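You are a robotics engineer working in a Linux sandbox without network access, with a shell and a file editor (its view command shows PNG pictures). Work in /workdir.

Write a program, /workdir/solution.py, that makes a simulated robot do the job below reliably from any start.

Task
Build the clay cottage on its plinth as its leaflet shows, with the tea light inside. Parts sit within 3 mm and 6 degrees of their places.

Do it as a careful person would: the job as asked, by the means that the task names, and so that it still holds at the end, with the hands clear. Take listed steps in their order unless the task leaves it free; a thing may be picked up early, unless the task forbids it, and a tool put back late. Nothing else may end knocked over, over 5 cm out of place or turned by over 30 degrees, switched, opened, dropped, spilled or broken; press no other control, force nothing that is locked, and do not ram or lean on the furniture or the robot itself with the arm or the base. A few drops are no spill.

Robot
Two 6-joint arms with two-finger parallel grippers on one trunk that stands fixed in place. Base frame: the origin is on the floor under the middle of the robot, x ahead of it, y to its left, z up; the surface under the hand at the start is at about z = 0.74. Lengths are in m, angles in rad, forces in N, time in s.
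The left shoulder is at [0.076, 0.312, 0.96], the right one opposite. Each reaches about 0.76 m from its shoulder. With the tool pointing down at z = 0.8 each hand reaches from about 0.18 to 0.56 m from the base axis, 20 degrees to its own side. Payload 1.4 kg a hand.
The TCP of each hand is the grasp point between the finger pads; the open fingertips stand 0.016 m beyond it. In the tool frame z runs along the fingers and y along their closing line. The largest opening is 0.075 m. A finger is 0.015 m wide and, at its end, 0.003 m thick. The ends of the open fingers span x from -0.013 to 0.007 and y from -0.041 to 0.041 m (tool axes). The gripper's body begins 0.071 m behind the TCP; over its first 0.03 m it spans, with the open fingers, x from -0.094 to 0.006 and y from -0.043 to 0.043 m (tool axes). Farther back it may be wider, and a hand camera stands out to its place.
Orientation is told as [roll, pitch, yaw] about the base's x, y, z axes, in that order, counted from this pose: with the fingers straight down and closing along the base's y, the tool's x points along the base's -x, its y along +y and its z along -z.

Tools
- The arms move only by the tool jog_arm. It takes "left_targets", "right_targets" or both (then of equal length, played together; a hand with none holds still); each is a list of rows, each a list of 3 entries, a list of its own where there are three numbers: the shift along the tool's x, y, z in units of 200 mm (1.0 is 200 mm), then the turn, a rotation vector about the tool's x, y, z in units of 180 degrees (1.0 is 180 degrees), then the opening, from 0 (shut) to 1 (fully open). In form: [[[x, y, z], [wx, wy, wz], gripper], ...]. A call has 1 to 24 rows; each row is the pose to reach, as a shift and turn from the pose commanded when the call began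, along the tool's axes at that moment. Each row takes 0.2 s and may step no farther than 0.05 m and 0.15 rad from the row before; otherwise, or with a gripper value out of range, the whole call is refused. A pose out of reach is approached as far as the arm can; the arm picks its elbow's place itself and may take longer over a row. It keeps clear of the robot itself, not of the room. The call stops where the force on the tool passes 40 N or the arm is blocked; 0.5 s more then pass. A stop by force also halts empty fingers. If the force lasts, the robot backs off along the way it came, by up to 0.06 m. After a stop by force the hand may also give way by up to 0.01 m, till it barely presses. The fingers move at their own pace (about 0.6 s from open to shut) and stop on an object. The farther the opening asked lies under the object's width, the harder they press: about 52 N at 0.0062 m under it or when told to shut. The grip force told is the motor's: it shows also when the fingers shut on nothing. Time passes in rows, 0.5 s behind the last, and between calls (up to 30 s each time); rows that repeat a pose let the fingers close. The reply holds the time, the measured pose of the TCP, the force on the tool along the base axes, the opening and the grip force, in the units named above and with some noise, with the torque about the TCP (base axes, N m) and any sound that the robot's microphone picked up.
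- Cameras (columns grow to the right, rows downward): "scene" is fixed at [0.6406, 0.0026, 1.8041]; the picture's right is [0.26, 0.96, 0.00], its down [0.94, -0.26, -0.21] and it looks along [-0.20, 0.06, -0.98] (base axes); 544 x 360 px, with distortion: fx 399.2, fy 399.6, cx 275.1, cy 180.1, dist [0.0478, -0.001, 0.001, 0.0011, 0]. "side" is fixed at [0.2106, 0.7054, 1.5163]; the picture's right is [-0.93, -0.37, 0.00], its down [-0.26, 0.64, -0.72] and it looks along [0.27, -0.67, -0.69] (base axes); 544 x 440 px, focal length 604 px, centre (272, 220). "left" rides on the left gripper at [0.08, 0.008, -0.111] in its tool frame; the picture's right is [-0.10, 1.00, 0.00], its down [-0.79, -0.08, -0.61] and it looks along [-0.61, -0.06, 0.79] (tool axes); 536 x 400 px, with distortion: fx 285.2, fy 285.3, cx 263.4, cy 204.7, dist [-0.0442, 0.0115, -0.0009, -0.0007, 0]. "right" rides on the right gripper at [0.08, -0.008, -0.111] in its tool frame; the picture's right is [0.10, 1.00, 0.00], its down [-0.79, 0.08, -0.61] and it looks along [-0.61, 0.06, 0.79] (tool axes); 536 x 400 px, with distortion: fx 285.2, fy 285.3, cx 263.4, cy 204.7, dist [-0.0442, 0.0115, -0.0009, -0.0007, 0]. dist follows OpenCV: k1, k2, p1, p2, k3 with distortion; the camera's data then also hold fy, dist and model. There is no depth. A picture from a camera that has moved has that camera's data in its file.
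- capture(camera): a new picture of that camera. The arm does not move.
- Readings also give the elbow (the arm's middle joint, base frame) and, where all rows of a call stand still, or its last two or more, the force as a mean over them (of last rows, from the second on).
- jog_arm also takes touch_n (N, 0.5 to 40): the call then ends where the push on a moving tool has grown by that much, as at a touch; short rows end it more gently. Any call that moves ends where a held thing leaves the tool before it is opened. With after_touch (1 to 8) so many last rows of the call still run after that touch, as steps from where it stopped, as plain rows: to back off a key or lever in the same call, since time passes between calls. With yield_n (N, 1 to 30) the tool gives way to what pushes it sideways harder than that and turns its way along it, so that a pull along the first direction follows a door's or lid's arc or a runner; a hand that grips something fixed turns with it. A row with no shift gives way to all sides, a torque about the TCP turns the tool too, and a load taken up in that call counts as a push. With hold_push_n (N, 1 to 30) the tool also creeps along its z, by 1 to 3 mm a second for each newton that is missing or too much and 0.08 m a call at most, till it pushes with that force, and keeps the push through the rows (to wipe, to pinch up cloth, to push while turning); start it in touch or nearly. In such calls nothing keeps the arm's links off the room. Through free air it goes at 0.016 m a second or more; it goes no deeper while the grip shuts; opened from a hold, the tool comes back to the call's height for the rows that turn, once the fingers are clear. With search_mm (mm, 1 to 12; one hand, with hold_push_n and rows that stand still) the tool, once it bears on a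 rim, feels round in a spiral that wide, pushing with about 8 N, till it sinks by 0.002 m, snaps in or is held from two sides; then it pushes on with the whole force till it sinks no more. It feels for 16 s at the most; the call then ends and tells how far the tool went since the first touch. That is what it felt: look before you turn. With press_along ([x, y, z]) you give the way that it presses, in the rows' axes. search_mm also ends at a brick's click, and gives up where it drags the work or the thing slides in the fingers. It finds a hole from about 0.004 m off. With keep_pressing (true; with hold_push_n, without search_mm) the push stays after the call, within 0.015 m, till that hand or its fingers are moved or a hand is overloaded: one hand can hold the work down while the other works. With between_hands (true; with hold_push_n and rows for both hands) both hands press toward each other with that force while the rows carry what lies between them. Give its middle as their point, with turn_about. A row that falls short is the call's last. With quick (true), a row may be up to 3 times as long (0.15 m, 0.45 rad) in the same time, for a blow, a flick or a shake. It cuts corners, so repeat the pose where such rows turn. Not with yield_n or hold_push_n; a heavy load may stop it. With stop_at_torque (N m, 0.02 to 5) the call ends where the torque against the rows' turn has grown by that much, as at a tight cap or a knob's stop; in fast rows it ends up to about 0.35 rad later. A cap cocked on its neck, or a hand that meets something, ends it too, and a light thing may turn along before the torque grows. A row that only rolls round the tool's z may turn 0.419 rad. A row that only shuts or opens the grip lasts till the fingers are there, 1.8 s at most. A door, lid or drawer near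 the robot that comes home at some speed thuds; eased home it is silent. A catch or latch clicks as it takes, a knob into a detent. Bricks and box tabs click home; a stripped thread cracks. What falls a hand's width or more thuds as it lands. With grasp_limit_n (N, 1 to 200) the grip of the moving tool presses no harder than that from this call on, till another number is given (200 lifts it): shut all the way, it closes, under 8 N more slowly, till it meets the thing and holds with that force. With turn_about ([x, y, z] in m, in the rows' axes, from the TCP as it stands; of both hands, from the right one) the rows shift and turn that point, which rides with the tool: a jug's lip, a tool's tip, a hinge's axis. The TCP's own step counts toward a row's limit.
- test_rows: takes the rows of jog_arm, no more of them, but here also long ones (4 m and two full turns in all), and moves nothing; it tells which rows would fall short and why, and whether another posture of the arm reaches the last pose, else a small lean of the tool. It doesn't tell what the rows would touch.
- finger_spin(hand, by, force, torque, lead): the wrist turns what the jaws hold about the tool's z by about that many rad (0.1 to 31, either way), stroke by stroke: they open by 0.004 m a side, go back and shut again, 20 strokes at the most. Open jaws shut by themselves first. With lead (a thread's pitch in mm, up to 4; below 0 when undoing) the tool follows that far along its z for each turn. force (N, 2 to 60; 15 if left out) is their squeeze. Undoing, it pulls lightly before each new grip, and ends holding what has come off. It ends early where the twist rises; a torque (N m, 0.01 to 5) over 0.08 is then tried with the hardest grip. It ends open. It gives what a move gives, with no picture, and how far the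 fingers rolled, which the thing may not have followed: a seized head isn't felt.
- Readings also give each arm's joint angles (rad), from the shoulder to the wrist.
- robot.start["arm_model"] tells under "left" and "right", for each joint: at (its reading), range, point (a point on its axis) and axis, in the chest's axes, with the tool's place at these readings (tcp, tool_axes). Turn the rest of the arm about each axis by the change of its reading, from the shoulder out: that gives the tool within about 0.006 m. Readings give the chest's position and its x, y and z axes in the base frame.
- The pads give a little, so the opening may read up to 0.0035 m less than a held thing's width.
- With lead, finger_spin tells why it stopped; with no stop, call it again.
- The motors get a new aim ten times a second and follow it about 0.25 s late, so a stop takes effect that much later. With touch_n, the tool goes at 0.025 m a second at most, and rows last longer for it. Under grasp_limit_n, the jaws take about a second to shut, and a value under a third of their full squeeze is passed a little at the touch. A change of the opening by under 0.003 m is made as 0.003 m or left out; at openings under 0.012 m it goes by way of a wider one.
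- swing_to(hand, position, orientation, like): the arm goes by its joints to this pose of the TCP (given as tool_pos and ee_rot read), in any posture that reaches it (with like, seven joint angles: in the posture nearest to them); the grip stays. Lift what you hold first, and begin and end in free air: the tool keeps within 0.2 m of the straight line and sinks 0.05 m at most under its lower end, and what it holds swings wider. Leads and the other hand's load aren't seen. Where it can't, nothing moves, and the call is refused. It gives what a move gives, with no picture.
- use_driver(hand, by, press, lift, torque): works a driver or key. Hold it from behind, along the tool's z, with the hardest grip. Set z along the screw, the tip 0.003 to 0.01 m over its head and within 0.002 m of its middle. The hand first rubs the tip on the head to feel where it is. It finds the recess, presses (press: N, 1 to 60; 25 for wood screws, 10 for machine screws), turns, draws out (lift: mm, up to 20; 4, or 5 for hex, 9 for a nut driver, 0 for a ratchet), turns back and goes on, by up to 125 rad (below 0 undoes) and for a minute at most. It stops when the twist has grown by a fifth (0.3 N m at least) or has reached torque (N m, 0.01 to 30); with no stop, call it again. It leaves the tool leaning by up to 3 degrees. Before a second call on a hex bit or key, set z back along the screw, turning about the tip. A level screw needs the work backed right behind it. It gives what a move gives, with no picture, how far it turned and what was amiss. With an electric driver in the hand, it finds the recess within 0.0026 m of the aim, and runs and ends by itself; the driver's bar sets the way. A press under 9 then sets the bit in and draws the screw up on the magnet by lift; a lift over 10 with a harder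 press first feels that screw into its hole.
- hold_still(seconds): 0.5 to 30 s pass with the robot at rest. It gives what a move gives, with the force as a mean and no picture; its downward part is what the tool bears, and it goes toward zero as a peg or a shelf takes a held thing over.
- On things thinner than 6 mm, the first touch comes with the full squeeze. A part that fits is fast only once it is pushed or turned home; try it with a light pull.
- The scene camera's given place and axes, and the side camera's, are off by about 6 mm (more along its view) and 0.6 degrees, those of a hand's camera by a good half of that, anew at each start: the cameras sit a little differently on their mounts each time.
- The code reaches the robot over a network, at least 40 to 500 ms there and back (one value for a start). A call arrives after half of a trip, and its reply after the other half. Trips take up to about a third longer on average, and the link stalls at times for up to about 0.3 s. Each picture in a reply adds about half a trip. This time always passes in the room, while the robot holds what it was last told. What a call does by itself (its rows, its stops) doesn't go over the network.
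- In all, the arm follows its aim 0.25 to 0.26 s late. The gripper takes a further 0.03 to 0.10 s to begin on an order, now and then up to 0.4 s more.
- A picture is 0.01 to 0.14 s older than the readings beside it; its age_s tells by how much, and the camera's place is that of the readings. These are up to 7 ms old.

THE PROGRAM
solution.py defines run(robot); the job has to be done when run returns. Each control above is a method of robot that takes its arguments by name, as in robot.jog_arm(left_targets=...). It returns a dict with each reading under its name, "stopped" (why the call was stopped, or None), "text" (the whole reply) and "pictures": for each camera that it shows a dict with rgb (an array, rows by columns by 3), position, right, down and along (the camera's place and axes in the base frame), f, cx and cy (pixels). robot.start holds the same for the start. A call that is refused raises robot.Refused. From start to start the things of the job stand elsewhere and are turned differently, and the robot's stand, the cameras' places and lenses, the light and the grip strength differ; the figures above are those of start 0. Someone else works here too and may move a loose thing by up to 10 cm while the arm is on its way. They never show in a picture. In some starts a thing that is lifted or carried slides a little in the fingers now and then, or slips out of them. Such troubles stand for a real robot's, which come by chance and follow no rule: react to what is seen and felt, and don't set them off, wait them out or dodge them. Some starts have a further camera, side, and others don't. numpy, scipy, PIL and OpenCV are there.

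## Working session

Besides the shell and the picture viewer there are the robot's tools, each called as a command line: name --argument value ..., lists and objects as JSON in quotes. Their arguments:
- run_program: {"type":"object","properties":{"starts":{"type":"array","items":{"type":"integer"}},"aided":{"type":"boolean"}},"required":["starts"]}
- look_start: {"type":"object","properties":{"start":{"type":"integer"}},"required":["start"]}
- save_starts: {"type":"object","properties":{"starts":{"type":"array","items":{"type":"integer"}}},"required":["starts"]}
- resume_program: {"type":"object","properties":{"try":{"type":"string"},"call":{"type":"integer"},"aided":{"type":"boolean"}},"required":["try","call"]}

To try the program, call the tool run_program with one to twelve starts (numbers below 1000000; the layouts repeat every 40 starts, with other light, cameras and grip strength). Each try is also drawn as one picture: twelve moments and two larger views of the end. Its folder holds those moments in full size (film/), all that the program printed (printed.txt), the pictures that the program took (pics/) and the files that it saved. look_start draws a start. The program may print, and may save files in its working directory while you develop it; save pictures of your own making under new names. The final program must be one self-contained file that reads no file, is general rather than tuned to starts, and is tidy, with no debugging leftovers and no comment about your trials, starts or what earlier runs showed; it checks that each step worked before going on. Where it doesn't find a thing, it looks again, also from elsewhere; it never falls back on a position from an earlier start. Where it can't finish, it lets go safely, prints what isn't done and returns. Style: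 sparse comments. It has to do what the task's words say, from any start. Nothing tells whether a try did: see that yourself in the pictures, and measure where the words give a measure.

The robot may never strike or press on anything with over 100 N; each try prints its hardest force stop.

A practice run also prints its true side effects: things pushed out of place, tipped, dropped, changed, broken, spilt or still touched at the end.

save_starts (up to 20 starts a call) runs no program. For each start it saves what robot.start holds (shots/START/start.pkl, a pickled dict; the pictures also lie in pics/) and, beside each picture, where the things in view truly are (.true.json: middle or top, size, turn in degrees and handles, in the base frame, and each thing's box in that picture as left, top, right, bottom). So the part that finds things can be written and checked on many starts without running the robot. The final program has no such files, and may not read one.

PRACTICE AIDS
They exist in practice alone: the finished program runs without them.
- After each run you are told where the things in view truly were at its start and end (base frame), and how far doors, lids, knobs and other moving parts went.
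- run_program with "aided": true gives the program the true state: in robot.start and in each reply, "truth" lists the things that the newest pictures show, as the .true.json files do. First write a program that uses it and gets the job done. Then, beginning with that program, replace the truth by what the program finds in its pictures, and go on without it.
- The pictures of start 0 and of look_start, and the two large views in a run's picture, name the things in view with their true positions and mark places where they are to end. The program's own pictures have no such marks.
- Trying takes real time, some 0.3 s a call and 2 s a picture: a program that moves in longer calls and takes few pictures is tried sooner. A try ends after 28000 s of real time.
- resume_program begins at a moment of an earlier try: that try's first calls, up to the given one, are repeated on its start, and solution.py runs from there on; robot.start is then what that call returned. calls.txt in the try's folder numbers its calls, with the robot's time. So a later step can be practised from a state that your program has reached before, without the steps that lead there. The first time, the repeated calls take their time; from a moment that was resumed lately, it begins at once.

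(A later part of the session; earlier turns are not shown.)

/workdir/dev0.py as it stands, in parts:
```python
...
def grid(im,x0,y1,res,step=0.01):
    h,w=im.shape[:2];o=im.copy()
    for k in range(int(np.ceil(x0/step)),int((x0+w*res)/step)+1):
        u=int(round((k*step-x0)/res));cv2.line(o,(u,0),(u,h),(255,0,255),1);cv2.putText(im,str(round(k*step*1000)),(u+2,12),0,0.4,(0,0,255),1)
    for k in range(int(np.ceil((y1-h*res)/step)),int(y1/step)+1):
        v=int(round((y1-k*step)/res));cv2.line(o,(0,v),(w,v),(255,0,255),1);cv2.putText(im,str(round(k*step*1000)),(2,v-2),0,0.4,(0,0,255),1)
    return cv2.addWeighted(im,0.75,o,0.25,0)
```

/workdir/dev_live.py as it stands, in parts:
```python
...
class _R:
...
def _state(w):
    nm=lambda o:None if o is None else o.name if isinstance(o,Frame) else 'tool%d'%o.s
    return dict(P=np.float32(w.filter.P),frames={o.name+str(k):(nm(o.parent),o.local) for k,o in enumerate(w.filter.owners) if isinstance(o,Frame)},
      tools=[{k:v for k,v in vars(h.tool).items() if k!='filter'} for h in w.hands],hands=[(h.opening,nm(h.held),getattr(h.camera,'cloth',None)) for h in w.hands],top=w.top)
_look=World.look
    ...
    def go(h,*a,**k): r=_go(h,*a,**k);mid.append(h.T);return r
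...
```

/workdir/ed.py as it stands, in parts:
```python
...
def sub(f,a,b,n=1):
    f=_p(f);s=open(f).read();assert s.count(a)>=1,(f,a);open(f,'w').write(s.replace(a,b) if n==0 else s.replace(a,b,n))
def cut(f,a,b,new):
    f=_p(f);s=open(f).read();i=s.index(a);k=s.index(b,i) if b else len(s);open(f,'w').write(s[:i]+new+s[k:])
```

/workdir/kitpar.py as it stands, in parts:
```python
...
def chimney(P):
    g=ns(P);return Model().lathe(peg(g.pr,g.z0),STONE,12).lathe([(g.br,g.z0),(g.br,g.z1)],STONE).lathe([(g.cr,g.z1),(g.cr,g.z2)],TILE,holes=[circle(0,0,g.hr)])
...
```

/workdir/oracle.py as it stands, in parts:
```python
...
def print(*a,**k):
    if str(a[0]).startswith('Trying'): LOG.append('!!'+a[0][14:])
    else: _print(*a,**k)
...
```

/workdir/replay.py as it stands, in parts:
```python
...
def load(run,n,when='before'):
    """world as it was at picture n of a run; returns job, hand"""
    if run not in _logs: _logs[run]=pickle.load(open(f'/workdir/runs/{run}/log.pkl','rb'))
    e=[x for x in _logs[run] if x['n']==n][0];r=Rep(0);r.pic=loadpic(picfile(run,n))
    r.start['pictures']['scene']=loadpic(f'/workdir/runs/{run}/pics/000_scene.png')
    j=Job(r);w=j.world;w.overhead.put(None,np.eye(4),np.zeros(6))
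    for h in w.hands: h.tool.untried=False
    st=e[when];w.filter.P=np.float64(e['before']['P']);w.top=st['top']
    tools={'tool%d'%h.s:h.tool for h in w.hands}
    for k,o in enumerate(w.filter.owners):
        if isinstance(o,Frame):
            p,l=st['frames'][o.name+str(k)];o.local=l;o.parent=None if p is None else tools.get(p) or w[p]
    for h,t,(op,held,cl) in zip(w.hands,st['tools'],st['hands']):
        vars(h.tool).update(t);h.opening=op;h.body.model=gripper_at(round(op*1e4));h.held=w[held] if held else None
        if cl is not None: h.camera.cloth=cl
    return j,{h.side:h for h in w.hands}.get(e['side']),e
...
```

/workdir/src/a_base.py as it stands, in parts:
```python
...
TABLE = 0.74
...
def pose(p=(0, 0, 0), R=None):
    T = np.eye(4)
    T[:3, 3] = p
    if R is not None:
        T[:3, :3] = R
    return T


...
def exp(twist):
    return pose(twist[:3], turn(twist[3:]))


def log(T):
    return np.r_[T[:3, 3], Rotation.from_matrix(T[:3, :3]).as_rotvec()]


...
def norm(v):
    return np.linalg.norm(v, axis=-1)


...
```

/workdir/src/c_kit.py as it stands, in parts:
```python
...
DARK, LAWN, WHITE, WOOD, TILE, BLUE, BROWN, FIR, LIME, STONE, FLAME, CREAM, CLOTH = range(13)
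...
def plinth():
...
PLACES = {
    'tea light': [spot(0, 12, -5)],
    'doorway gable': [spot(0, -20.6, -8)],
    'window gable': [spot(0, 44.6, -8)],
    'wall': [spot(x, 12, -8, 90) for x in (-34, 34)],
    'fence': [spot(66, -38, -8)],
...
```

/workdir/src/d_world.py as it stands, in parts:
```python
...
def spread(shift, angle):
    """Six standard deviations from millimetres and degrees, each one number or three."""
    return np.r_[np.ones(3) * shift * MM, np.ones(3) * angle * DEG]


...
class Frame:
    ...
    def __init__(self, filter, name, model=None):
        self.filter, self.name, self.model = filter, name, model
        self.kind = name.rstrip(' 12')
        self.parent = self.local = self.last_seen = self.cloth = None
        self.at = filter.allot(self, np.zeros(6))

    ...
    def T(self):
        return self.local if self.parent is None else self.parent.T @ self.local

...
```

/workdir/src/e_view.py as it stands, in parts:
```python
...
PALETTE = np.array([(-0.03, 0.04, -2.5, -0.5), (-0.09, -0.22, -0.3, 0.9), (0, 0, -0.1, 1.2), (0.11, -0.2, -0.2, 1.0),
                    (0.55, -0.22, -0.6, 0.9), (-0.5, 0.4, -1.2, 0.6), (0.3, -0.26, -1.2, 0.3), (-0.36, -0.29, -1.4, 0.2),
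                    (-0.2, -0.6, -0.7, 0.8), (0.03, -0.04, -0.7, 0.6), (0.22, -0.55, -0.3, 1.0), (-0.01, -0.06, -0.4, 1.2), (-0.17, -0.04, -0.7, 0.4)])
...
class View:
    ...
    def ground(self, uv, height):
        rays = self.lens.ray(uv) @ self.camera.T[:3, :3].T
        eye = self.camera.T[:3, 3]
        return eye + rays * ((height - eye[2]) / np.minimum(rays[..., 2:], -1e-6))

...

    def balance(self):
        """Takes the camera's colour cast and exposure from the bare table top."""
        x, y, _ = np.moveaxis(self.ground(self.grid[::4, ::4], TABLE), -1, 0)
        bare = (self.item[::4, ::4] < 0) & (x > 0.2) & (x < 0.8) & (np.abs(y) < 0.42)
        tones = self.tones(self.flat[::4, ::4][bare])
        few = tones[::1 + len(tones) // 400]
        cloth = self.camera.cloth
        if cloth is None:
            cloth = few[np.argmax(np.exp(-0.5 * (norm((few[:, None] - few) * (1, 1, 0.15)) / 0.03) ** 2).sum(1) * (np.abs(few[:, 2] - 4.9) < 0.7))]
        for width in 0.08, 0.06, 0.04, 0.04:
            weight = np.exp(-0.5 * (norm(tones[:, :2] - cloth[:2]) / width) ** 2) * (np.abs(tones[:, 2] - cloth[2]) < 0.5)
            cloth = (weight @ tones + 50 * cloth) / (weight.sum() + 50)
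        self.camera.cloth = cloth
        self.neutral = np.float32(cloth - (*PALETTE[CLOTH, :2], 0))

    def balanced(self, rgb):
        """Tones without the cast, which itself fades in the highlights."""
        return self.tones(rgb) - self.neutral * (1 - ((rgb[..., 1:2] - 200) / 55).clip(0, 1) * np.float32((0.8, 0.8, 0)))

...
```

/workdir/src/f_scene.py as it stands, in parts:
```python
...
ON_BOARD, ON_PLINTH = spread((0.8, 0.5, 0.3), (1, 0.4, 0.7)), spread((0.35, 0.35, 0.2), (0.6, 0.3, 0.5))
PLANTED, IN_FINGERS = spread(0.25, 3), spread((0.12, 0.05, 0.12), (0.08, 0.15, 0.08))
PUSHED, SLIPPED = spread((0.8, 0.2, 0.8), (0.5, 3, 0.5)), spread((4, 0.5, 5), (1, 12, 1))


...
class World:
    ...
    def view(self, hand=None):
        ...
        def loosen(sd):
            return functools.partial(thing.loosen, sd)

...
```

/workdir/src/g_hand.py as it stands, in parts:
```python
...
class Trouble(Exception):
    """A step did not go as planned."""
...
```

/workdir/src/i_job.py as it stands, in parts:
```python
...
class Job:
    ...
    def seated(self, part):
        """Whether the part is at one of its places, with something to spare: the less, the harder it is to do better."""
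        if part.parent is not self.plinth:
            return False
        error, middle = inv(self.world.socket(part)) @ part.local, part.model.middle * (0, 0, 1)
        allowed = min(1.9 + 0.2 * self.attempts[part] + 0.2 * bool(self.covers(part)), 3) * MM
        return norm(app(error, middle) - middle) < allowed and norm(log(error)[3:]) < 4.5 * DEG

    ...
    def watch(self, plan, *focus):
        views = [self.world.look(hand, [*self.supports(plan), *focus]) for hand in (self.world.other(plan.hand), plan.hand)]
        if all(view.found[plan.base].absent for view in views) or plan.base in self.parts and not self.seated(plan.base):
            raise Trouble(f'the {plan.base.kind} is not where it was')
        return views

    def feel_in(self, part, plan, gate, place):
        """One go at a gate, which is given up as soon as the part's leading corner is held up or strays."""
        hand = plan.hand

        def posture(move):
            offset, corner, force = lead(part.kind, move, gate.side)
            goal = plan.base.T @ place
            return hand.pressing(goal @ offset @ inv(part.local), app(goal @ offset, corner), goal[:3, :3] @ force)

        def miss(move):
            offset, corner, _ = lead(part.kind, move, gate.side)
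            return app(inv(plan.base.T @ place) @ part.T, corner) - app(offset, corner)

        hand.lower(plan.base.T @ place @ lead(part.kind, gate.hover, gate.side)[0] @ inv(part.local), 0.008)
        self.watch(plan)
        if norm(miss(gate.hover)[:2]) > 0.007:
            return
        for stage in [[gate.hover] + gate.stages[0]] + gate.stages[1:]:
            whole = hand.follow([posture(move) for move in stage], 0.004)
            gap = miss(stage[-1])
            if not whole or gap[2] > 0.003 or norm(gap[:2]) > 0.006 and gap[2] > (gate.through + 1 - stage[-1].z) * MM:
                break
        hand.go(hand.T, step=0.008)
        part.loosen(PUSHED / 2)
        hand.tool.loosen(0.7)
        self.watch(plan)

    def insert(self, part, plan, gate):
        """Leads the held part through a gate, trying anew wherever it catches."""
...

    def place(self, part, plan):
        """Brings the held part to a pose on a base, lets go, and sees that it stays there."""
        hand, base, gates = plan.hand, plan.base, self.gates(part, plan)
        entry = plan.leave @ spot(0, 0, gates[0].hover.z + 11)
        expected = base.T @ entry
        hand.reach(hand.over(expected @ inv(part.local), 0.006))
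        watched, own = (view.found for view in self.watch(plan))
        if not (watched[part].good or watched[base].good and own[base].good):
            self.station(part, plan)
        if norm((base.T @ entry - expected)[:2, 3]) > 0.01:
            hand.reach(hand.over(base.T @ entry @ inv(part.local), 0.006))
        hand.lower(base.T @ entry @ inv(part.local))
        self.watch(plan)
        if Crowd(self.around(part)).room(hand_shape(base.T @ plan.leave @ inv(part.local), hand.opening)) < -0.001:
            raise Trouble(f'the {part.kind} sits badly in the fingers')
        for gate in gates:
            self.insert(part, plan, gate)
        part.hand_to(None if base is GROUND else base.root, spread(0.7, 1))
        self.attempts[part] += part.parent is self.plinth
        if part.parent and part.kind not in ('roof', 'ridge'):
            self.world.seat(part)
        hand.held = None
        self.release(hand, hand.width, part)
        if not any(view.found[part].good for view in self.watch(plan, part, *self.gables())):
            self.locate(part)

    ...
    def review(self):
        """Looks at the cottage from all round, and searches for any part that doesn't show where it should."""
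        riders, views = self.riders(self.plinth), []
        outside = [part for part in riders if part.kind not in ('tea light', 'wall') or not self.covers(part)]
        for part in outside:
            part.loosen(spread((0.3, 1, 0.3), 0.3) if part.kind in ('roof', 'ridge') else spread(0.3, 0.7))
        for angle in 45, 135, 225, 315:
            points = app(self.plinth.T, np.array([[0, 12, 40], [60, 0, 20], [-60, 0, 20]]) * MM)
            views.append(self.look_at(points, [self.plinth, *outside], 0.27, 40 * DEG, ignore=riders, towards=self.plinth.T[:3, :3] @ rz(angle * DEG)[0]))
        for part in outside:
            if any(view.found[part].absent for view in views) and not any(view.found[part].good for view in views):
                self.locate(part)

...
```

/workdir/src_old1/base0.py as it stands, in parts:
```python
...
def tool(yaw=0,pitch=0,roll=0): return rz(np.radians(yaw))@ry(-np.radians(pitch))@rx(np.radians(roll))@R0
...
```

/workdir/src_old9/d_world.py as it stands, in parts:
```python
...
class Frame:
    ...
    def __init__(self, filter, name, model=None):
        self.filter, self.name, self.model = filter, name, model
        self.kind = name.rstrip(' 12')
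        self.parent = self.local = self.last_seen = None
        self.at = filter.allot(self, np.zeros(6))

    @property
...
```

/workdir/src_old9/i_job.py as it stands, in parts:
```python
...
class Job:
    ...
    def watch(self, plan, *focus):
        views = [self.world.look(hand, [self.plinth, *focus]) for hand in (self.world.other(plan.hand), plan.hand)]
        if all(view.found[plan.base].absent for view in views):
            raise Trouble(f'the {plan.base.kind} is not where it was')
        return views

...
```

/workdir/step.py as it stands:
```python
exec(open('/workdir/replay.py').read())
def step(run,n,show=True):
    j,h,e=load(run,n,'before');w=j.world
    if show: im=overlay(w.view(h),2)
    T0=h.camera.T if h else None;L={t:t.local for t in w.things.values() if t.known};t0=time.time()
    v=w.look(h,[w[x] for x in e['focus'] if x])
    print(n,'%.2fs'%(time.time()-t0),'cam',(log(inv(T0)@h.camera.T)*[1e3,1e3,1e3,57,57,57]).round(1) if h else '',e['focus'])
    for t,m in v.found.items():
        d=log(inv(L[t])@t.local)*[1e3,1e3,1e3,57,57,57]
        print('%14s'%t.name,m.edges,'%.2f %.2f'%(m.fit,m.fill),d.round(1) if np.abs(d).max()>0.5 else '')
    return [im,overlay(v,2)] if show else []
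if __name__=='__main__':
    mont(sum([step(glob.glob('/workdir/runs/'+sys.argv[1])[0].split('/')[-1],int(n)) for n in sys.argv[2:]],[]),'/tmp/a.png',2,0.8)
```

```bash
cd /workdir && cat > t.py <<'E'
from ed import *
sub('d_world',"self.parent = self.local = self.last_seen = self.cloth = None\n","self.parent = self.local = self.last_seen = None\n        self.cloths = []\n")
cut('e_view','    def balance(self):','    def balanced(self',
'''    def balance(self):
        """Takes the exposure from the bare table top, and the colour cast too, which stays about the same for a camera."""
        x, y, _ = np.moveaxis(self.ground(self.grid[::4, ::4], TABLE), -1, 0)
        bare = (self.item[::4, ::4] < 0) & (x > 0.2) & (x < 0.8) & (np.abs(y) < 0.42)
        tones, earlier = self.tones(self.flat[::4, ::4][bare]), self.camera.cloths
        if earlier:
            usual = np.median(earlier, 0)
        else:
            few = tones[::1 + len(tones) // 400]
            usual = few[np.argmax(np.exp(-0.5 * (norm((few[:, None] - few) * (1, 1, 0.15)) / 0.03) ** 2).sum(1) * (np.abs(few[:, 2] - 4.9) < 0.7))]
        cloth, leeway = usual, np.array([0.025, 0.025, 1])
        for width in 0.05, 0.04, 0.04, 0.04:
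            weight = np.exp(-0.5 * (norm(tones[:, :2] - cloth[:2]) / width) ** 2) * (np.abs(tones[:, 2] - cloth[2]) < 0.5)
            cloth = usual + (weight @ (tones - usual) / (weight.sum() + 20)).clip(-leeway, leeway)
        earlier.append(cloth)
        self.neutral = np.float32(cloth - (*PALETTE[CLOTH, :2], 0))

''')
E
cat ed.py; python3 t.py; sed -i "s/getattr(h.camera,'cloth',None)/np.median(h.camera.cloths,0) if h.camera.cloths else None/" dev_live.py; sed -i "s/if cl is not None: h.camera.cloth=cl/if cl is not None: h.camera.cloths=[np.median([x['after']['hands'][h.s<0][2] for x in _logs[run] if x['side']==h.side],0)]/" replay.py; sed -n 128,155p src/e_view.py; python3 step.py 039_start327 265 268 293
```

```text
import os
def _p(f): return f if os.path.exists(f) else '/workdir/src/%s.py'%f
def sub(f,a,b,n=1):
    f=_p(f);s=open(f).read();assert s.count(a)>=1,(f,a);open(f,'w').write(s.replace(a,b) if n==0 else s.replace(a,b,n))
def cut(f,a,b,new):
    f=_p(f);s=open(f).read();i=s.index(a);k=s.index(b,i) if b else len(s);open(f,'w').write(s[:i]+new+s[k:])
        eye = self.camera.T[:3, 3]
        return eye + rays * ((height - eye[2]) / np.minimum(rays[..., 2:], -1e-6))

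    @staticmethod
    def tones(rgb):
        level = np.log(rgb.clip(0) + 8)
        return np.stack([level[..., 0] - level[..., 1], level[..., 2] - level[..., 1], level.max(-1)], -1)

    def balance(self):
        """Takes the exposure from the bare table top, and the colour cast too, which stays about the same for a camera."""
        x, y, _ = np.moveaxis(self.ground(self.grid[::4, ::4], TABLE), -1, 0)
        bare = (self.item[::4, ::4] < 0) & (x > 0.2) & (x < 0.8) & (np.abs(y) < 0.42)
        tones, earlier = self.tones(self.flat[::4, ::4][bare]), self.camera.cloths
        if earlier:
            usual = np.median(earlier, 0)
        else:
            few = tones[::1 + len(tones) // 400]
            usual = few[np.argmax(np.exp(-0.5 * (norm((few[:, None] - few) * (1, 1, 0.15)) / 0.03) ** 2).sum(1) * (np.abs(few[:, 2] - 4.9) < 0.7))]
        cloth, leeway = usual, np.array([0.025, 0.025, 1])
        for width in 0.05, 0.04, 0.04, 0.04:
            weight = np.exp(-0.5 * (norm(tones[:, :2] - cloth[:2]) / width) ** 2) * (np.abs(tones[:, 2] - cloth[2]) < 0.5)
            cloth = usual + (weight @ (tones - usual) / (weight.sum() + 20)).clip(-leeway, leeway)
        earlier.append(cloth)
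        self.neutral = np.float32(cloth - (*PALETTE[CLOTH, :2], 0))

    def balanced(self, rgb):
        """Tones without the cast, which itself fades in the highlights."""
        return self.tones(rgb) - self.neutral * (1 - ((rgb[..., 1:2] - 200) / 55).clip(0, 1) * np.float32((0.8, 0.8, 0)))
265 0.15s cam [-0.  -0.2  0.2 -0.1  0.1  0. ] ['plinth']
        plinth 445 0.92 1.00 
     peg board 98 0.96 1.00 
 doorway gable 176 0.85 0.91 
  window gable 64 0.82 0.91 
        wall 1 131 0.79 1.00 
         fence 160 0.78 1.00 
          door 92 0.88 0.99 
        roof 1 370 0.78 0.93 
        roof 2 83 0.75 0.98 
         ridge 232 0.81 1.00 
       chimney 51 0.90 0.96 
        poplar 106 0.84 0.86 
268 0.08s cam [ 0.1 -0.2  0.2 -0.  -0.  -0. ] ['plinth']
        plinth 448 0.93 1.00 
     peg board 87 0.95 1.00 
 doorway gable 177 0.81 0.98 
  window gable 64 0.84 0.89 
        wall 1 126 0.77 1.00 
         fence 158 0.79 1.00 
          door 93 0.89 0.99 
        roof 1 371 0.77 0.92 
        roof 2 84 0.76 0.99 
         ridge 227 0.68 1.00 
       chimney 66 0.82 0.97 
        poplar 27 0.67 0.76 
293 1.04s cam [ 0.1 -0.4 -0.   0.1 -0.1  0.1] ['plinth']
        plinth 181 0.87 1.00 
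 slotted board 609 0.97 1.00 
     peg board 104 0.97 1.00 
 doorway gable 45 0.95 0.96 
  window gable 128 0.78 0.94 
        wall 1 92 0.66 1.00 
         fence 236 0.67 0.99 
        roof 1 372 0.75 0.94 
        roof 2 81 0.68 0.98 
         ridge 238 0.80 1.00 
       chimney 37 0.71 0.96 
```

```bash
cd /workdir && cat > t.py <<'E'
from ed import *
sub('i_job',"""        if all(view.found[plan.base].absent for view in views) or plan.base in self.parts and not self.seated(plan.base):
""","""        if all(view.found[plan.base].absent for view in views):
""")
sub('i_job',"""        hand.go(hand.T, step=0.008)
        part.loosen(PUSHED / 2)
        hand.tool.loosen(0.7)
        self.watch(plan)
""","""        hand.go(hand.T, step=0.008)
        self.watch_push(part, plan)
""")
sub('i_job',"""    def feel_in(self, part, plan, gate, place):
""","""    def watch_push(self, part, plan):
        \"\"\"Looks after a push, under which the part and the arm may have given way, and the ridge have slid.\"\"\"
        part.loosen(PUSHED / 2)
        plan.hand.tool.loosen(0.7)
        if plan.base in self.parts:
            plan.base.loosen(ALONG_RIDGE)
        self.watch(plan)

    def feel_in(self, part, plan, gate, place):
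""")
sub('i_job',"""    def place(self, part, plan):
""","""    def centre(self, chimney, plan):
        \"\"\"Slides the ridge along by the chimney, which is still held in it, till that stands over the cottage's middle.\"\"\"
        for _ in range(4):
            along = self.plinth.T[:3, 1]
            off = (chimney.T - self.plinth.T @ PLACES['chimney'][0])[:3, 3] @ along
            if abs(off) < 0.0007:
                return
            plan.hand.go(pose(-0.85 * off * along) @ plan.hand.T, step=0.004)
            self.watch_push(chimney, plan)

    def place(self, part, plan):
""")
sub('i_job',"""        for gate in gates:
            self.insert(part, plan, gate)
        part.hand_to""","""        if base in self.parts and not self.seated(base):
            raise Trouble(f'the {base.kind} has shifted')
        for gate in gates:
            self.insert(part, plan, gate)
        if base in self.parts:
            self.centre(part, plan)
        part.hand_to""")
sub('f_scene',"PLANTED, IN_FINGERS = spread(0.25, 3), spread((0.12, 0.05, 0.12), (0.08, 0.15, 0.08))\n","PLANTED, IN_FINGERS = spread(0.25, 3), spread((0.12, 0.05, 0.12), (0.08, 0.15, 0.08))\nALONG_RIDGE = spread((0.3, 1, 0.1), 0.3)\n")
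sub('i_job',"part.loosen(spread((0.3, 1, 0.3), 0.3) if part.kind in ('roof', 'ridge') else spread(0.3, 0.7))","part.loosen(spread((0.3, 1, 0.3), 0.3) if part.kind in ('roof', 'ridge') else spread(0.3, 0.7))")
E
python3 t.py; grep -n "chimney\|ON_RIDGE\|ridge" src/c_kit.py; grep -n "^def pose" -A6 src/a_base.py; awk '/PLACE doorway/{p=1} /DONE doorway/{print; p=0} p' runs/039_start352/log.txt | cut -c1-250 | grep -v "^ *[0-9]* *#.* L " | head -50
```

```text
72:def ridge():
101:    'ridge': ridge(),
102:    'chimney': on_peg(3.1, 8.2, STONE).lathe([(8.6, 8.2), (8.6, 27)], STONE).lathe([(9.5, 27), (9.5, 32)], TILE, holes=[circle(0, 0, 5.1)]).done(),
111:    'peg board': {'ridge': spot(-66.6, 0, -9), 'chimney': spot(-19.5, 0, -8), 'poplar': spot(25, 0, -10.5), 'round tree': spot(70, 0, -10)},
116:ON_RIDGE = spot(0, 0, 13)
125:    'ridge': [spot(0, 12, 71.8)],
126:    'chimney': [spot(0, 12, 71.8) @ ON_RIDGE],
131:         ('roof 1', 'roof 2'), ('ridge',), ('chimney',), ('poplar', 'round tree')]
135:ROUND = 'tea light', 'chimney', *TREES
48:def pose(p=(0, 0, 0), R=None):
49-    T = np.eye(4)
50-    T[:3, 3] = p
51-    if R is not None:
52-        T[:3, :3] = R
53-    return T
54-
 230 PLACE doorway gable in hand [-1.1 -0.2 -9.5 0.1 -1.2 -0.5] pitch 15
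 243   #38 R at[2.3 1.1 82.4 0.4 -0.3 0.3]  PL:765/0.97/1.00 gD:40/0.98/1.00
 247   #40 R at[-0.7 0.9 23.6 0.2 -0.1 0.1]  PL:724/0.95/1.00 gD:155/0.78/0.77
 247 INSERT doorway gable 12
 250   #42 R at[-0.9 0.1 15.5 -7.5 4.6 0.4]  PL:704/0.96/1.00 gD:168/0.75/0.86
 261   #44 R at[-3.8 -0.4 10.1 -0.0 6.6 0.0]  PL:701/0.96/1.00 gD:153/0.81/0.83 MOVED gD[-2.1 -0.0 0.1 0.0 1.5 0.0]
 261   FEEL gD 0/1/13 (-1.9 0.1 12.2 t4.9 l7.6) (-3.5 5.0 4.4 t5.2 l7.3) (-2.0 0.0 5.6 t5.1 l0.1) seen (-4.3 -0.3 6.1 t6.8 l0.1) pl 0.1
 267   #46 R at[1.7 -3.1 17.1 -8.2 -4.4 0.1]  PL:700/0.97/0.99 gD:186/0.72/0.90
 277   #48 R at[1.5 -1.1 12.1 -0.8 -4.4 -0.1]  PL:696/0.97/1.00 gD:150/0.76/0.73
 277   FEEL gD 180/-1/13 (-1.6 -2.8 13.7 t4.3 l8.2) (-1.9 4.4 6.5 t4.7 l7.4) (-2.7 0.6 6.4 t5.2 l0.5) seen (-2.6 -0.5 8.5 t4.9 l0.7) pl 0.2
 282   #50 R at[-2.3 -2.6 16.0 -7.9 5.1 0.2]  PL:714/0.97/0.99 gD:173/0.78/0.86
 293   #52 R at[-2.0 -0.3 9.1 0.1 5.1 0.3]  PL:705/0.96/1.00 gD:155/0.81/0.79
 293   FEEL gD 0/1/13 (-1.5 -2.2 12.4 t5.0 l7.9) (-3.0 4.7 8.0 t5.2 l7.1) (-1.2 -0.3 5.1 t4.6 l-0.1) seen (-1.8 0.0 6.0 t4.8 l-0.1) pl 0.1
 298   #54 R at[3.6 -2.9 13.1 -7.6 -4.7 -0.5]  PL:685/0.96/1.00 gD:190/0.70/0.85
 309   #56 R at[2.7 -1.0 12.4 -0.9 -5.5 -0.2]  PL:701/0.97/1.00 gD:151/0.71/0.67
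 309   FEEL gD 180/-1/13 (-2.5 -2.3 10.1 t4.6 l7.8) (-1.4 5.7 5.0 t4.9 l7.2) (-2.2 1.5 6.1 t5.3 l0.4) seen (-3.8 0.0 7.4 t5.6 l0.7) pl 0.3
 314   #58 R at[-3.4 -1.8 16.2 -7.9 5.2 -0.4]  PL:721/0.96/1.00 gD:192/0.73/0.90
 325   #60 R at[-3.7 -0.3 9.5 -0.2 5.1 -0.2]  PL:696/0.95/1.00 gD:154/0.79/0.83
 325   FEEL gD 0/1/13 (-2.8 -1.9 12.8 t5.1 l7.9) (-4.7 4.1 6.6 t5.2 l7.2) (-3.8 0.2 5.6 t4.9 l0.2) seen (-3.3 -0.2 6.2 t4.8 l0.2) pl 0.1
 331   #62 R at[0.7 -3.3 16.2 -8.2 -4.4 -0.8]  PL:688/0.96/1.00 gD:191/0.72/0.93
 342   #64 R at[1.0 -0.9 10.1 -0.8 -4.0 -0.7]  PL:688/0.96/1.00 gD:150/0.76/0.71 MOVED gD[-1.7 0.0 0.0 0.0 1.3 0.0]
 342   FEEL gD 180/-1/13 (-1.5 -2.5 12.4 t4.2 l8.1) (-1.3 4.6 6.2 t4.7 l7.6) (-2.4 0.6 6.0 t5.3 l0.6) seen (-1.2 0.2 7.9 t4.6 l0.9) pl 0.2
 347 TROUBLE in insert the doorway gable does not go into its place
 354 LOCATE plinth True
 362   #66 R   PL:791/0.89/1.00
 362   found plinth [484.  18. 753.] -90
 373   #67 R at[0.6 2.9 41.3 0.2 0.1 -0.1]  PL:741/0.96/1.00 gD:234/0.77/0.96
 373 PLACE doorway gable in hand [-0.5 -0.0 -0.1 -0.0 0.5 0.0] pitch 14
 376   #68 R at[0.0 -0.4 83.4 -0.1 0.0 -0.0]  PL:764/0.97/1.00 gD:145/0.82/1.00
 382   #70 R at[1.9 1.0 20.5 0.1 0.1 0.1]  PL:700/0.95/1.00 gD:251/0.79/0.92
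 382 INSERT doorway gable 12
 386   #72 R at[-2.5 0.6 14.6 -7.7 4.9 -0.3]  PL:688/0.95/1.00 gD:254/0.81/0.92
 400   #74 R at[-1.1 0.3 7.5 -0.5 5.0 -0.2]  PL:662/0.96/1.00 gD:264/0.73/0.94
 400   FEEL gD 0/1/13 (-2.1 -0.7 11.5 t4.8 l7.9) (-3.8 3.6 3.4 t5.1 l7.4) (-3.0 1.0 3.7 t4.8 l0.1) (0.5 0.0 4.3 t4.6 l0.3) seen (-0.9 -0.3 5.4 t4.2 l0.6) pl 0.1
 405   #76 R at[1.9 -1.5 15.1 -7.9 -4.7 -0.1]  PL:683/0.94/1.00 gD:238/0.78/0.94
 416   #78 R at[0.5 1.8 9.8 -0.1 -3.3 -0.1]  PL:659/0.97/1.00 gD:260/0.75/0.97 MOVED gD[-3.1 -0.1 0.1 -0.1 2.4 0.0]
 416   FEEL gD 180/-1/13 (-2.8 -2.5 11.8 t4.9 l8.1) (-2.0 4.8 5.3 t4.9 l7.2) (-2.8 1.5 5.4 t5.4 l0.2) seen (-4.1 0.2 7.2 t1.8 l0.4) pl 0.1
 421   #80 R at[-3.0 -0.9 14.3 -8.0 5.0 0.3]  PL:692/0.94/1.00 gD:256/0.85/0.95
 436   #82 R at[0.1 0.0 0.3 -0.0 -0.3 0.3]  PL:657/0.96/1.00 gD:200/0.79/0.96
 436   FEEL gD 0/1/13 (-2.9 -1.0 10.3 t5.1 l8.1) (-3.9 4.7 1.1 t5.2 l7.2) (-4.6 2.7 0.8 t5.0 l-0.2) (3.2 2.4 -0.4 t4.3 l-0.3) (-0.4 1.5 0.2 t0.1 l-0.2) seen (-0.7 0.3 0.3 t0.3 l-0.1) pl 0.3
 436 IN gD 12 3
 440   OPEN gD [-0.7  0.   0.5] [ 0.2 -0.2 -0.2]
 443   #84 R at[-0.0 0.0 -0.1 -0.1 -0.0 0.1]  PL:659/0.96/0.99 gD:266/0.80/0.97
 443 DONE doorway gable [-0.2 0.1 -0.0 -0.1 -0.1 0.2] True
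```

```bash
cd /workdir && cat rv.py; awk '/GRASP doorway/{p=1} /FEEL gD/{if(p){print;exit}} p' runs/039_start352/log.txt | cut -c1-220;  python3 rv.py 039_start352 /tmp/a.png after "doorway gable" 43 44 51 52 81 82
```

```text
# rv.py RUN out when n1 n2 ... : overlays of the believed state (before/after) on pictures, cropped round the focus part
exec(open('/workdir/replay.py').read())
def ov(run,n,when,name=None,half=90,scale=3):
    j,h,e=load(run,n,when);w=j.world;v=w.view(h);im=overlay(v,scale,flip=False)
    if name:
        b=w[name];c=v.lens.bend(v.lens.pixel(app(inv(v.camera.T)@b.T,b.model.middle)))
        x,y=np.clip(c,half,(v.lens.w-half,v.lens.h-half)).astype(int)*scale;im=im[y-half*scale:y+half*scale,x-half*scale:x+half*scale]
    im=im[::-1,::-1].copy() if h else im.copy()
    cv2.putText(im,'#%d %s'%(n,when),(4,16),0,0.55,(0,0,255),2);return im
if __name__=='__main__':
    run=glob.glob('/workdir/runs/'+sys.argv[1])[0].split('/')[-1]
    ims=[ov(run,int(n),sys.argv[3],sys.argv[4] if sys.argv[4]!='-' else None,scale=3 if sys.argv[4]!='-' else 2) for n in sys.argv[5:]]
    mont(ims,sys.argv[2],3 if sys.argv[4]!='-' else 2)
 213 GRASP doorway gable left cost 0.2 pitch 15 [533. 311. 745.] take [ 0.  0. 68.]
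 219   #33 L to[-8.3 0.5 -40.7 -0.1 0.7 -0.1] lag[-0.   0.2  1.2] SB:155/0.99/1.00 gD:134/0.91/1.00
 221   #34 L to[-12.6 -0.6 -41.3 0.1 0.1 -0.2] lag[-0.5 -0.4 -2.7] SB:160/0.98/1.00 gD:148/0.93/1.00
 222   #35 L to[-7.7 -0.2 -21.1 -0.1 0.0 -0.2] lag[0.9 1.9 3.6] SB:158/0.99/1.00 gD:124/0.82/1.00
 224   #36 L to[0.2 0.4 1.2 -0.2 0.2 0.2] lag[1.1 1.9 3.2] SB:154/0.98/1.00 gD:140/0.82/0.96
 227   SHUT gD [-0.2  0.2  0.5] [-0.1 -0.  -0. ]
 227   gripped 7.3 of 8.0
 230   #37 L  lag[-0.2  1.2  0.2] gD:118/0.79/0.96 MOVED gD[-1.3 -0.2 -10.2 0.1 -1.3 -0.5]
 230 PLACE doorway gable in hand [-1.1 -0.2 -9.5 0.1 -1.2 -0.5] pitch 15
 243   #38 R at[2.3 1.1 82.4 0.4 -0.3 0.3]  PL:765/0.97/1.00 gD:40/0.98/1.00
 243   #39 L at[1.4 0.8 83.9 0.2 -0.9 0.2] lag[-0.6  1.5  2.1] PL:517/0.93/1.00 gD:122/0.88/0.97
 247   #40 R at[-0.7 0.9 23.6 0.2 -0.1 0.1]  PL:724/0.95/1.00 gD:155/0.78/0.77
 247   #41 L at[-1.6 1.0 24.4 -0.0 0.0 0.1] lag[-1.2  0.  -0.7] PL:608/0.89/0.99 gD:117/0.88/0.98
 247 INSERT doorway gable 12
 250   #42 R at[-0.9 0.1 15.5 -7.5 4.6 0.4]  PL:704/0.96/1.00 gD:168/0.75/0.86
 250   #43 L at[-1.7 0.2 16.0 -7.6 4.9 0.2] lag[-1.6  1.2 -1.7] PL:608/0.96/0.99 gD:122/0.84/0.97
 261   #44 R at[-3.8 -0.4 10.1 -0.0 6.6 0.0]  PL:701/0.96/1.00 gD:153/0.81/0.83 MOVED gD[-2.1 -0.0 0.1 0.0 1.5 0.0]
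 261   #45 L at[-4.1 -0.2 10.6 -0.1 6.8 -0.1] lag[0.  0.9 1. ] PL:576/0.93/0.99 gD:125/0.75/0.97
 261   FEEL gD 0/1/13 (-1.9 0.1 12.2 t4.9 l7.6) (-3.5 5.0 4.4 t5.2 l7.3) (-2.0 0.0 5.6 t5.1 l0.1) seen (-4.3 -0.3 6.1 t6.8 l0.1) pl 0.1
```

View /tmp/a.png

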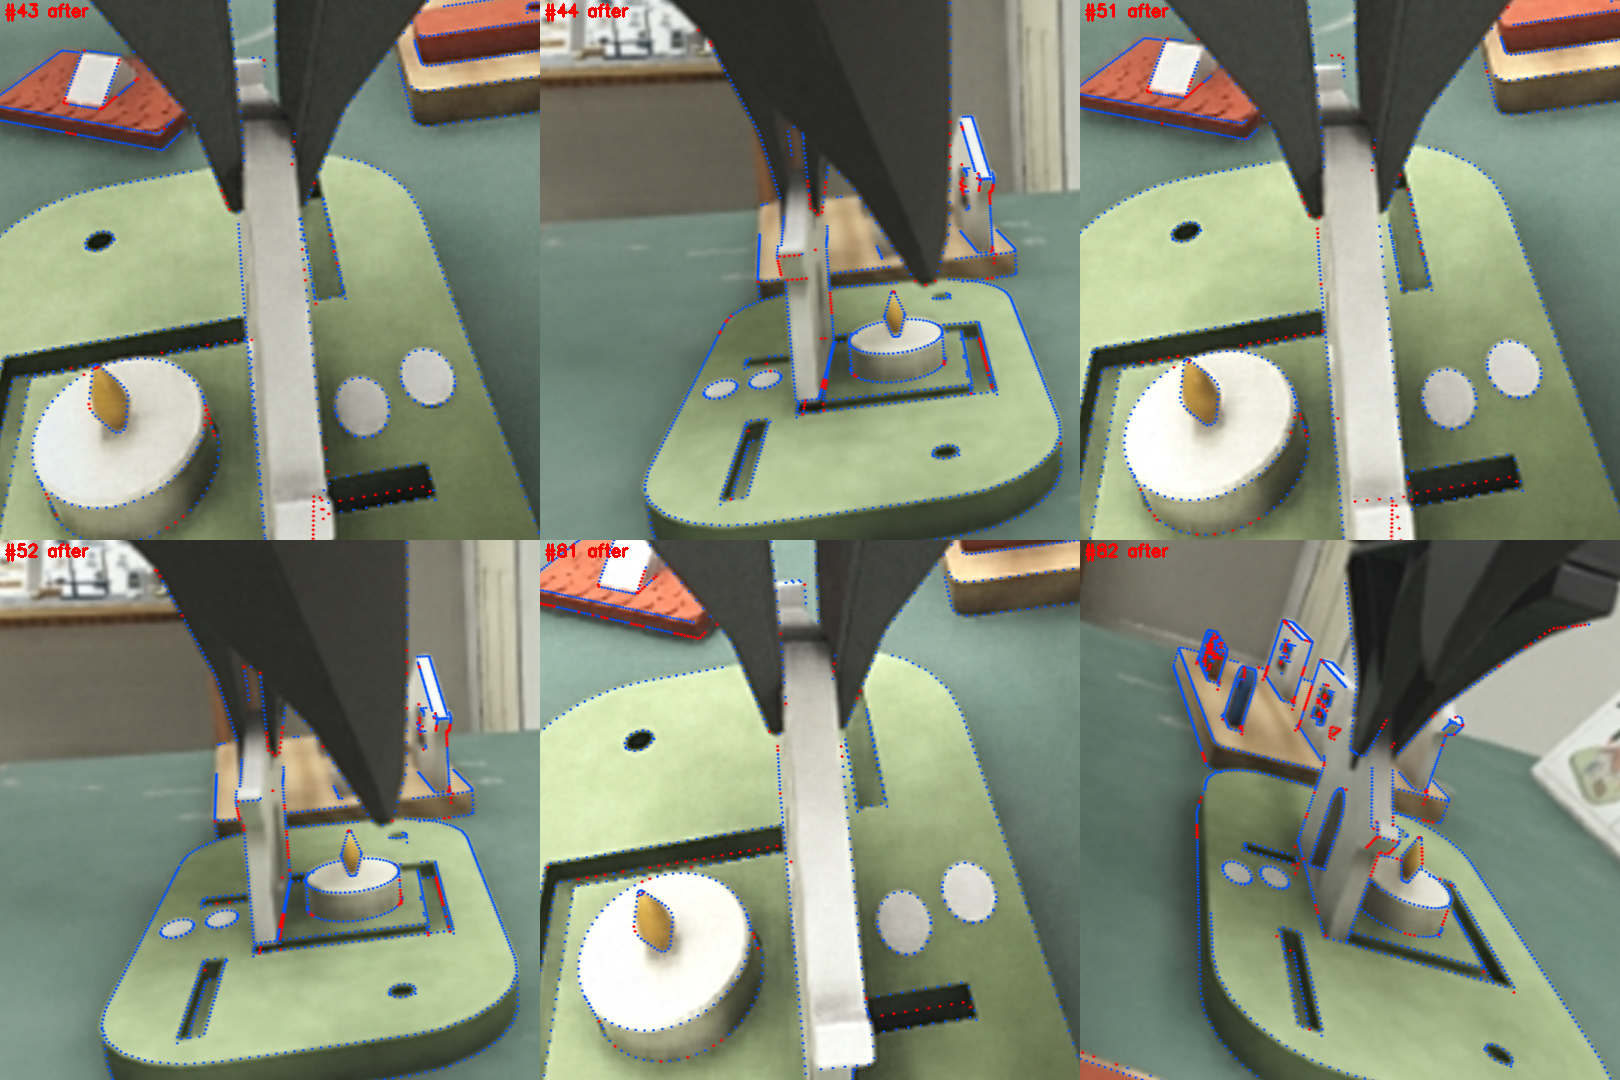

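```bash
cd /workdir && awk '/DONE roof 1/{p=1} /PLACE roof 2/{if(p){print;exit}} p' runs/039_start352/log.txt | cut -c1-330; grep -n "" runs/039_start352/calls.txt | awk -F: '$1>0' | grep -E " (9[3-9][0-9]|10[0-4][0-9])\.[0-9]" | head -5 | cut -c1-200
```

```text
 924 DONE roof 1 [-0.4 -0.1 -0.2 0.0 1.1 0.4] True
 950   #199 L   PL:367/0.91/1.00 w2:192/0.52/0.80 r2:243/0.71/0.86
 950 GRASP roof 2 right cost 4.2 pitch 52 [ 739. -185.  739.] take [ 0.  9. 15.]
 956   #200 R to[-87.2 1.1 -67.5 -1.9 -8.1 2.2] lag[-0.4  1.8  6.7]
 960   #201 R to[-25.3 -3.8 -29.8 0.3 0.6 -0.2] lag[-1.8  0.6  2.2] r2:297/0.78/0.95 MOVED r2[2.2 -4.2 0.1 0.3 -0.0 0.1]
 963   #202 R to[-25.5 -2.5 -25.9 0.0 -1.4 0.5] lag[ 1.6  1.1 12.4] r2:290/0.80/0.98 MOVED r2[3.4 -8.7 -0.1 0.1 -0.0 0.1]
 965 TEXT stopped in row 2 (right hand): the force on the tool passed its limit at 40 N (the readings are from after the stop); the commanded pose is now the measured one ["right joints allow a turn about the tool's z of: [1.745, -0.349]", 'stops so far: 1, the hardest at 40 N', 'stopped in row 2 (right hand): the force on the t
 965 TROUBLE in grasp the right arm was stopped
 985 LOCATE plinth True
 994   #203 L   PL:315/0.83/1.00 r2:206/0.36/0.64
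 994   found plinth [481.  19. 754.] -90
 994 LOCATE roof 2 True
1004   #204 R   r2:345/0.90/0.91 MOVED r2[-6.3 8.0 0.0 -0.0 0.2 4.5]
1004   found roof 2 [ 744. -187.  739.] 85
1027   #205 L   PL:261/0.90/1.00 w2:196/0.48/0.83 r2:245/0.72/0.77 MOVED r2[-1.7 1.3 -0.1 0.1 0.0 -0.0]
1027 GRASP roof 2 right cost 4.4 pitch 52 [ 743. -189.  739.] take [ 0.  9. 15.]
1033   #206 R to[-84.5 -2.7 -67.6 -1.4 -7.7 1.9] lag[-1.  -1.7  5.8]
1037   #207 R to[-35.1 -2.5 -28.1 0.6 -0.3 0.2] lag[ 0.  -2.1  3.9] r2:300/0.78/0.97
1039   #208 R to[-19.5 -0.0 -15.7 -0.1 -0.3 -0.3] lag[-0.2 -1.5  5.2] r2:227/0.78/0.97
1041   #209 R to[0.1 -0.4 -1.2 0.2 0.0 -0.2] lag[-1.2  0.1  3.2] r2:109/0.65/0.96
1044   SHUT r2 [ 1.3  0.1 -0.1] [-1.   0.3 -1.9]
1044   gripped 47.9 of 48.4
1048   #210 R  lag[-2.8 -0.9 -5.1] r2:99/0.84/0.97
1048 PLACE roof 2 in hand [0.3 -1.9 1.7 -0.6 -0.4 0.4] pitch 40
495:495 944.7 s jog_arm
496:496 950.3 s jog_arm
497:497 950.6 s capture
498:498 956.2 s jog_arm
499:499 956.5 s capture
```

```bash
cd /workdir && python3 rv.py 039_start352 /tmp/a.png after - 200 201 202 208; python3 - <<'E'
import pickle
S=pickle.load(open('/workdir/runs/039_start352/log.pkl','rb'))
for e in S:
    if 198<=e['n']<=209: print(e['n'],[(t['centre'],t['yaw'],t['tilt']) for t in e['truth'] if t['name']=='roof half' and t['centre'][2]<0.8])
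E
awk '/DONE roof/{n++} n==1{p=1} /PLACE roof/{if(p){print;exit}} p' runs/038_start192/log.txt | cut -c1-250 | head -30
```

```text
198 [([0.754, -0.181, 0.752], 81.0, 0)]
199 [([0.754, -0.181, 0.752], 81.0, 0)]
200 [([0.754, -0.181, 0.752], 81.0, 0)]
201 [([0.754, -0.181, 0.752], 81.0, 0)]
202 [([0.754, -0.181, 0.752], 81.0, 0)]
203 [([0.754, -0.185, 0.752], 86.0, 0)]
204 [([0.754, -0.185, 0.752], 86.0, 0)]
205 [([0.754, -0.185, 0.752], 86.0, 0)]
206 [([0.754, -0.185, 0.752], 86.0, 0)]
207 [([0.754, -0.185, 0.752], 86.0, 0)]
208 [([0.754, -0.185, 0.752], 86.0, 0)]
209 [([0.754, -0.185, 0.752], 86.0, 0)]
 755 DONE roof 1 [-0.5 1.7 -0.3 0.1 0.8 0.4] True
 755 FETCH roof 2 [ 740. -185.  739.]
 755 SLIDE roof 2 [ 740. -185.] 81 by [-90.   0.] 0
 755 SLIDE roof 2 [ 740. -185.] 81 by [-78. -45.] 0
 755 SLIDE roof 2 [ 740. -185.] 81 by [-45. -78.] 0
 755 SLIDE roof 2 [ 740. -185.] 81 by [-50.   0.] 0
 755 SLIDE roof 2 [ 740. -185.] 81 by [-43. -25.] 0
 755 SLIDE roof 2 [ 740. -185.] 81 by [-43.  25.] 0
 755 SLIDE roof 2 [ 740. -185.] 81 by [-25. -43.] 0
 755 SLIDE roof 2 [ 740. -185.] 81 by [ -0. -90.] 0
 755 SLIDE roof 2 [ 740. -185.] 81 by [ -0. -50.] 0
 755 SLIDE roof 2 [ 740. -185.] 81 by [ 25. -43.] 0
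 755 SLIDE roof 2 [ 740. -185.] 81 by [ 45. -78.] 0
 755 SLIDE roof 2 [ 740. -185.] 81 by [ 43. -25.] 0
 755 SLIDE roof 2 [ 740. -185.] 81 by [43. 25.] 0
 755 SLIDE roof 2 [ 740. -185.] 81 by [50.  0.] 0
 755 SLIDE roof 2 [ 740. -185.] 81 by [ 78. -45.] 0
 755 SLIDE roof 2 [ 740. -185.] 81 by [90.  0.] 0
 755 NUDGE roof 2 [ 740. -185.  739.] 81
 770   #162 R to[-52.6 -26.3 -97.6 -48.5 -33.7 -100.7] lag[1.6 3.3 4. ] r2:190/0.78/0.89
 775   #163 R to[-55.3 -29.9 -34.8 -48.0 -33.1 -100.7] lag[1.4 2.7 6.4] r2:341/0.71/0.95
 777   #164 R to[-55.3 -30.3 -9.1 -47.7 -32.9 -100.7] lag[1.2 1.8 4.5] r2:309/0.72/0.96
 786 LOCATE roof 2 True
 792   #165 R   r2:368/0.16/0.47
 801   #166 S   PL:528/0.94/0.99 fen:212/0.46/1.00
 811   #167 R   r2:313/0.85/0.96
 811   found roof 2 [ 746. -167.  739.] 51
 811 FETCH roof 2 [ 746. -167.  739.]
 811 SLIDE roof 2 [ 746. -167.] 51 by [-78. -45.] 0
 811 GRASP roof 2 right cost 2.6 pitch 57 [ 746. -167.  739.] take [-6.  4. 23.]
```

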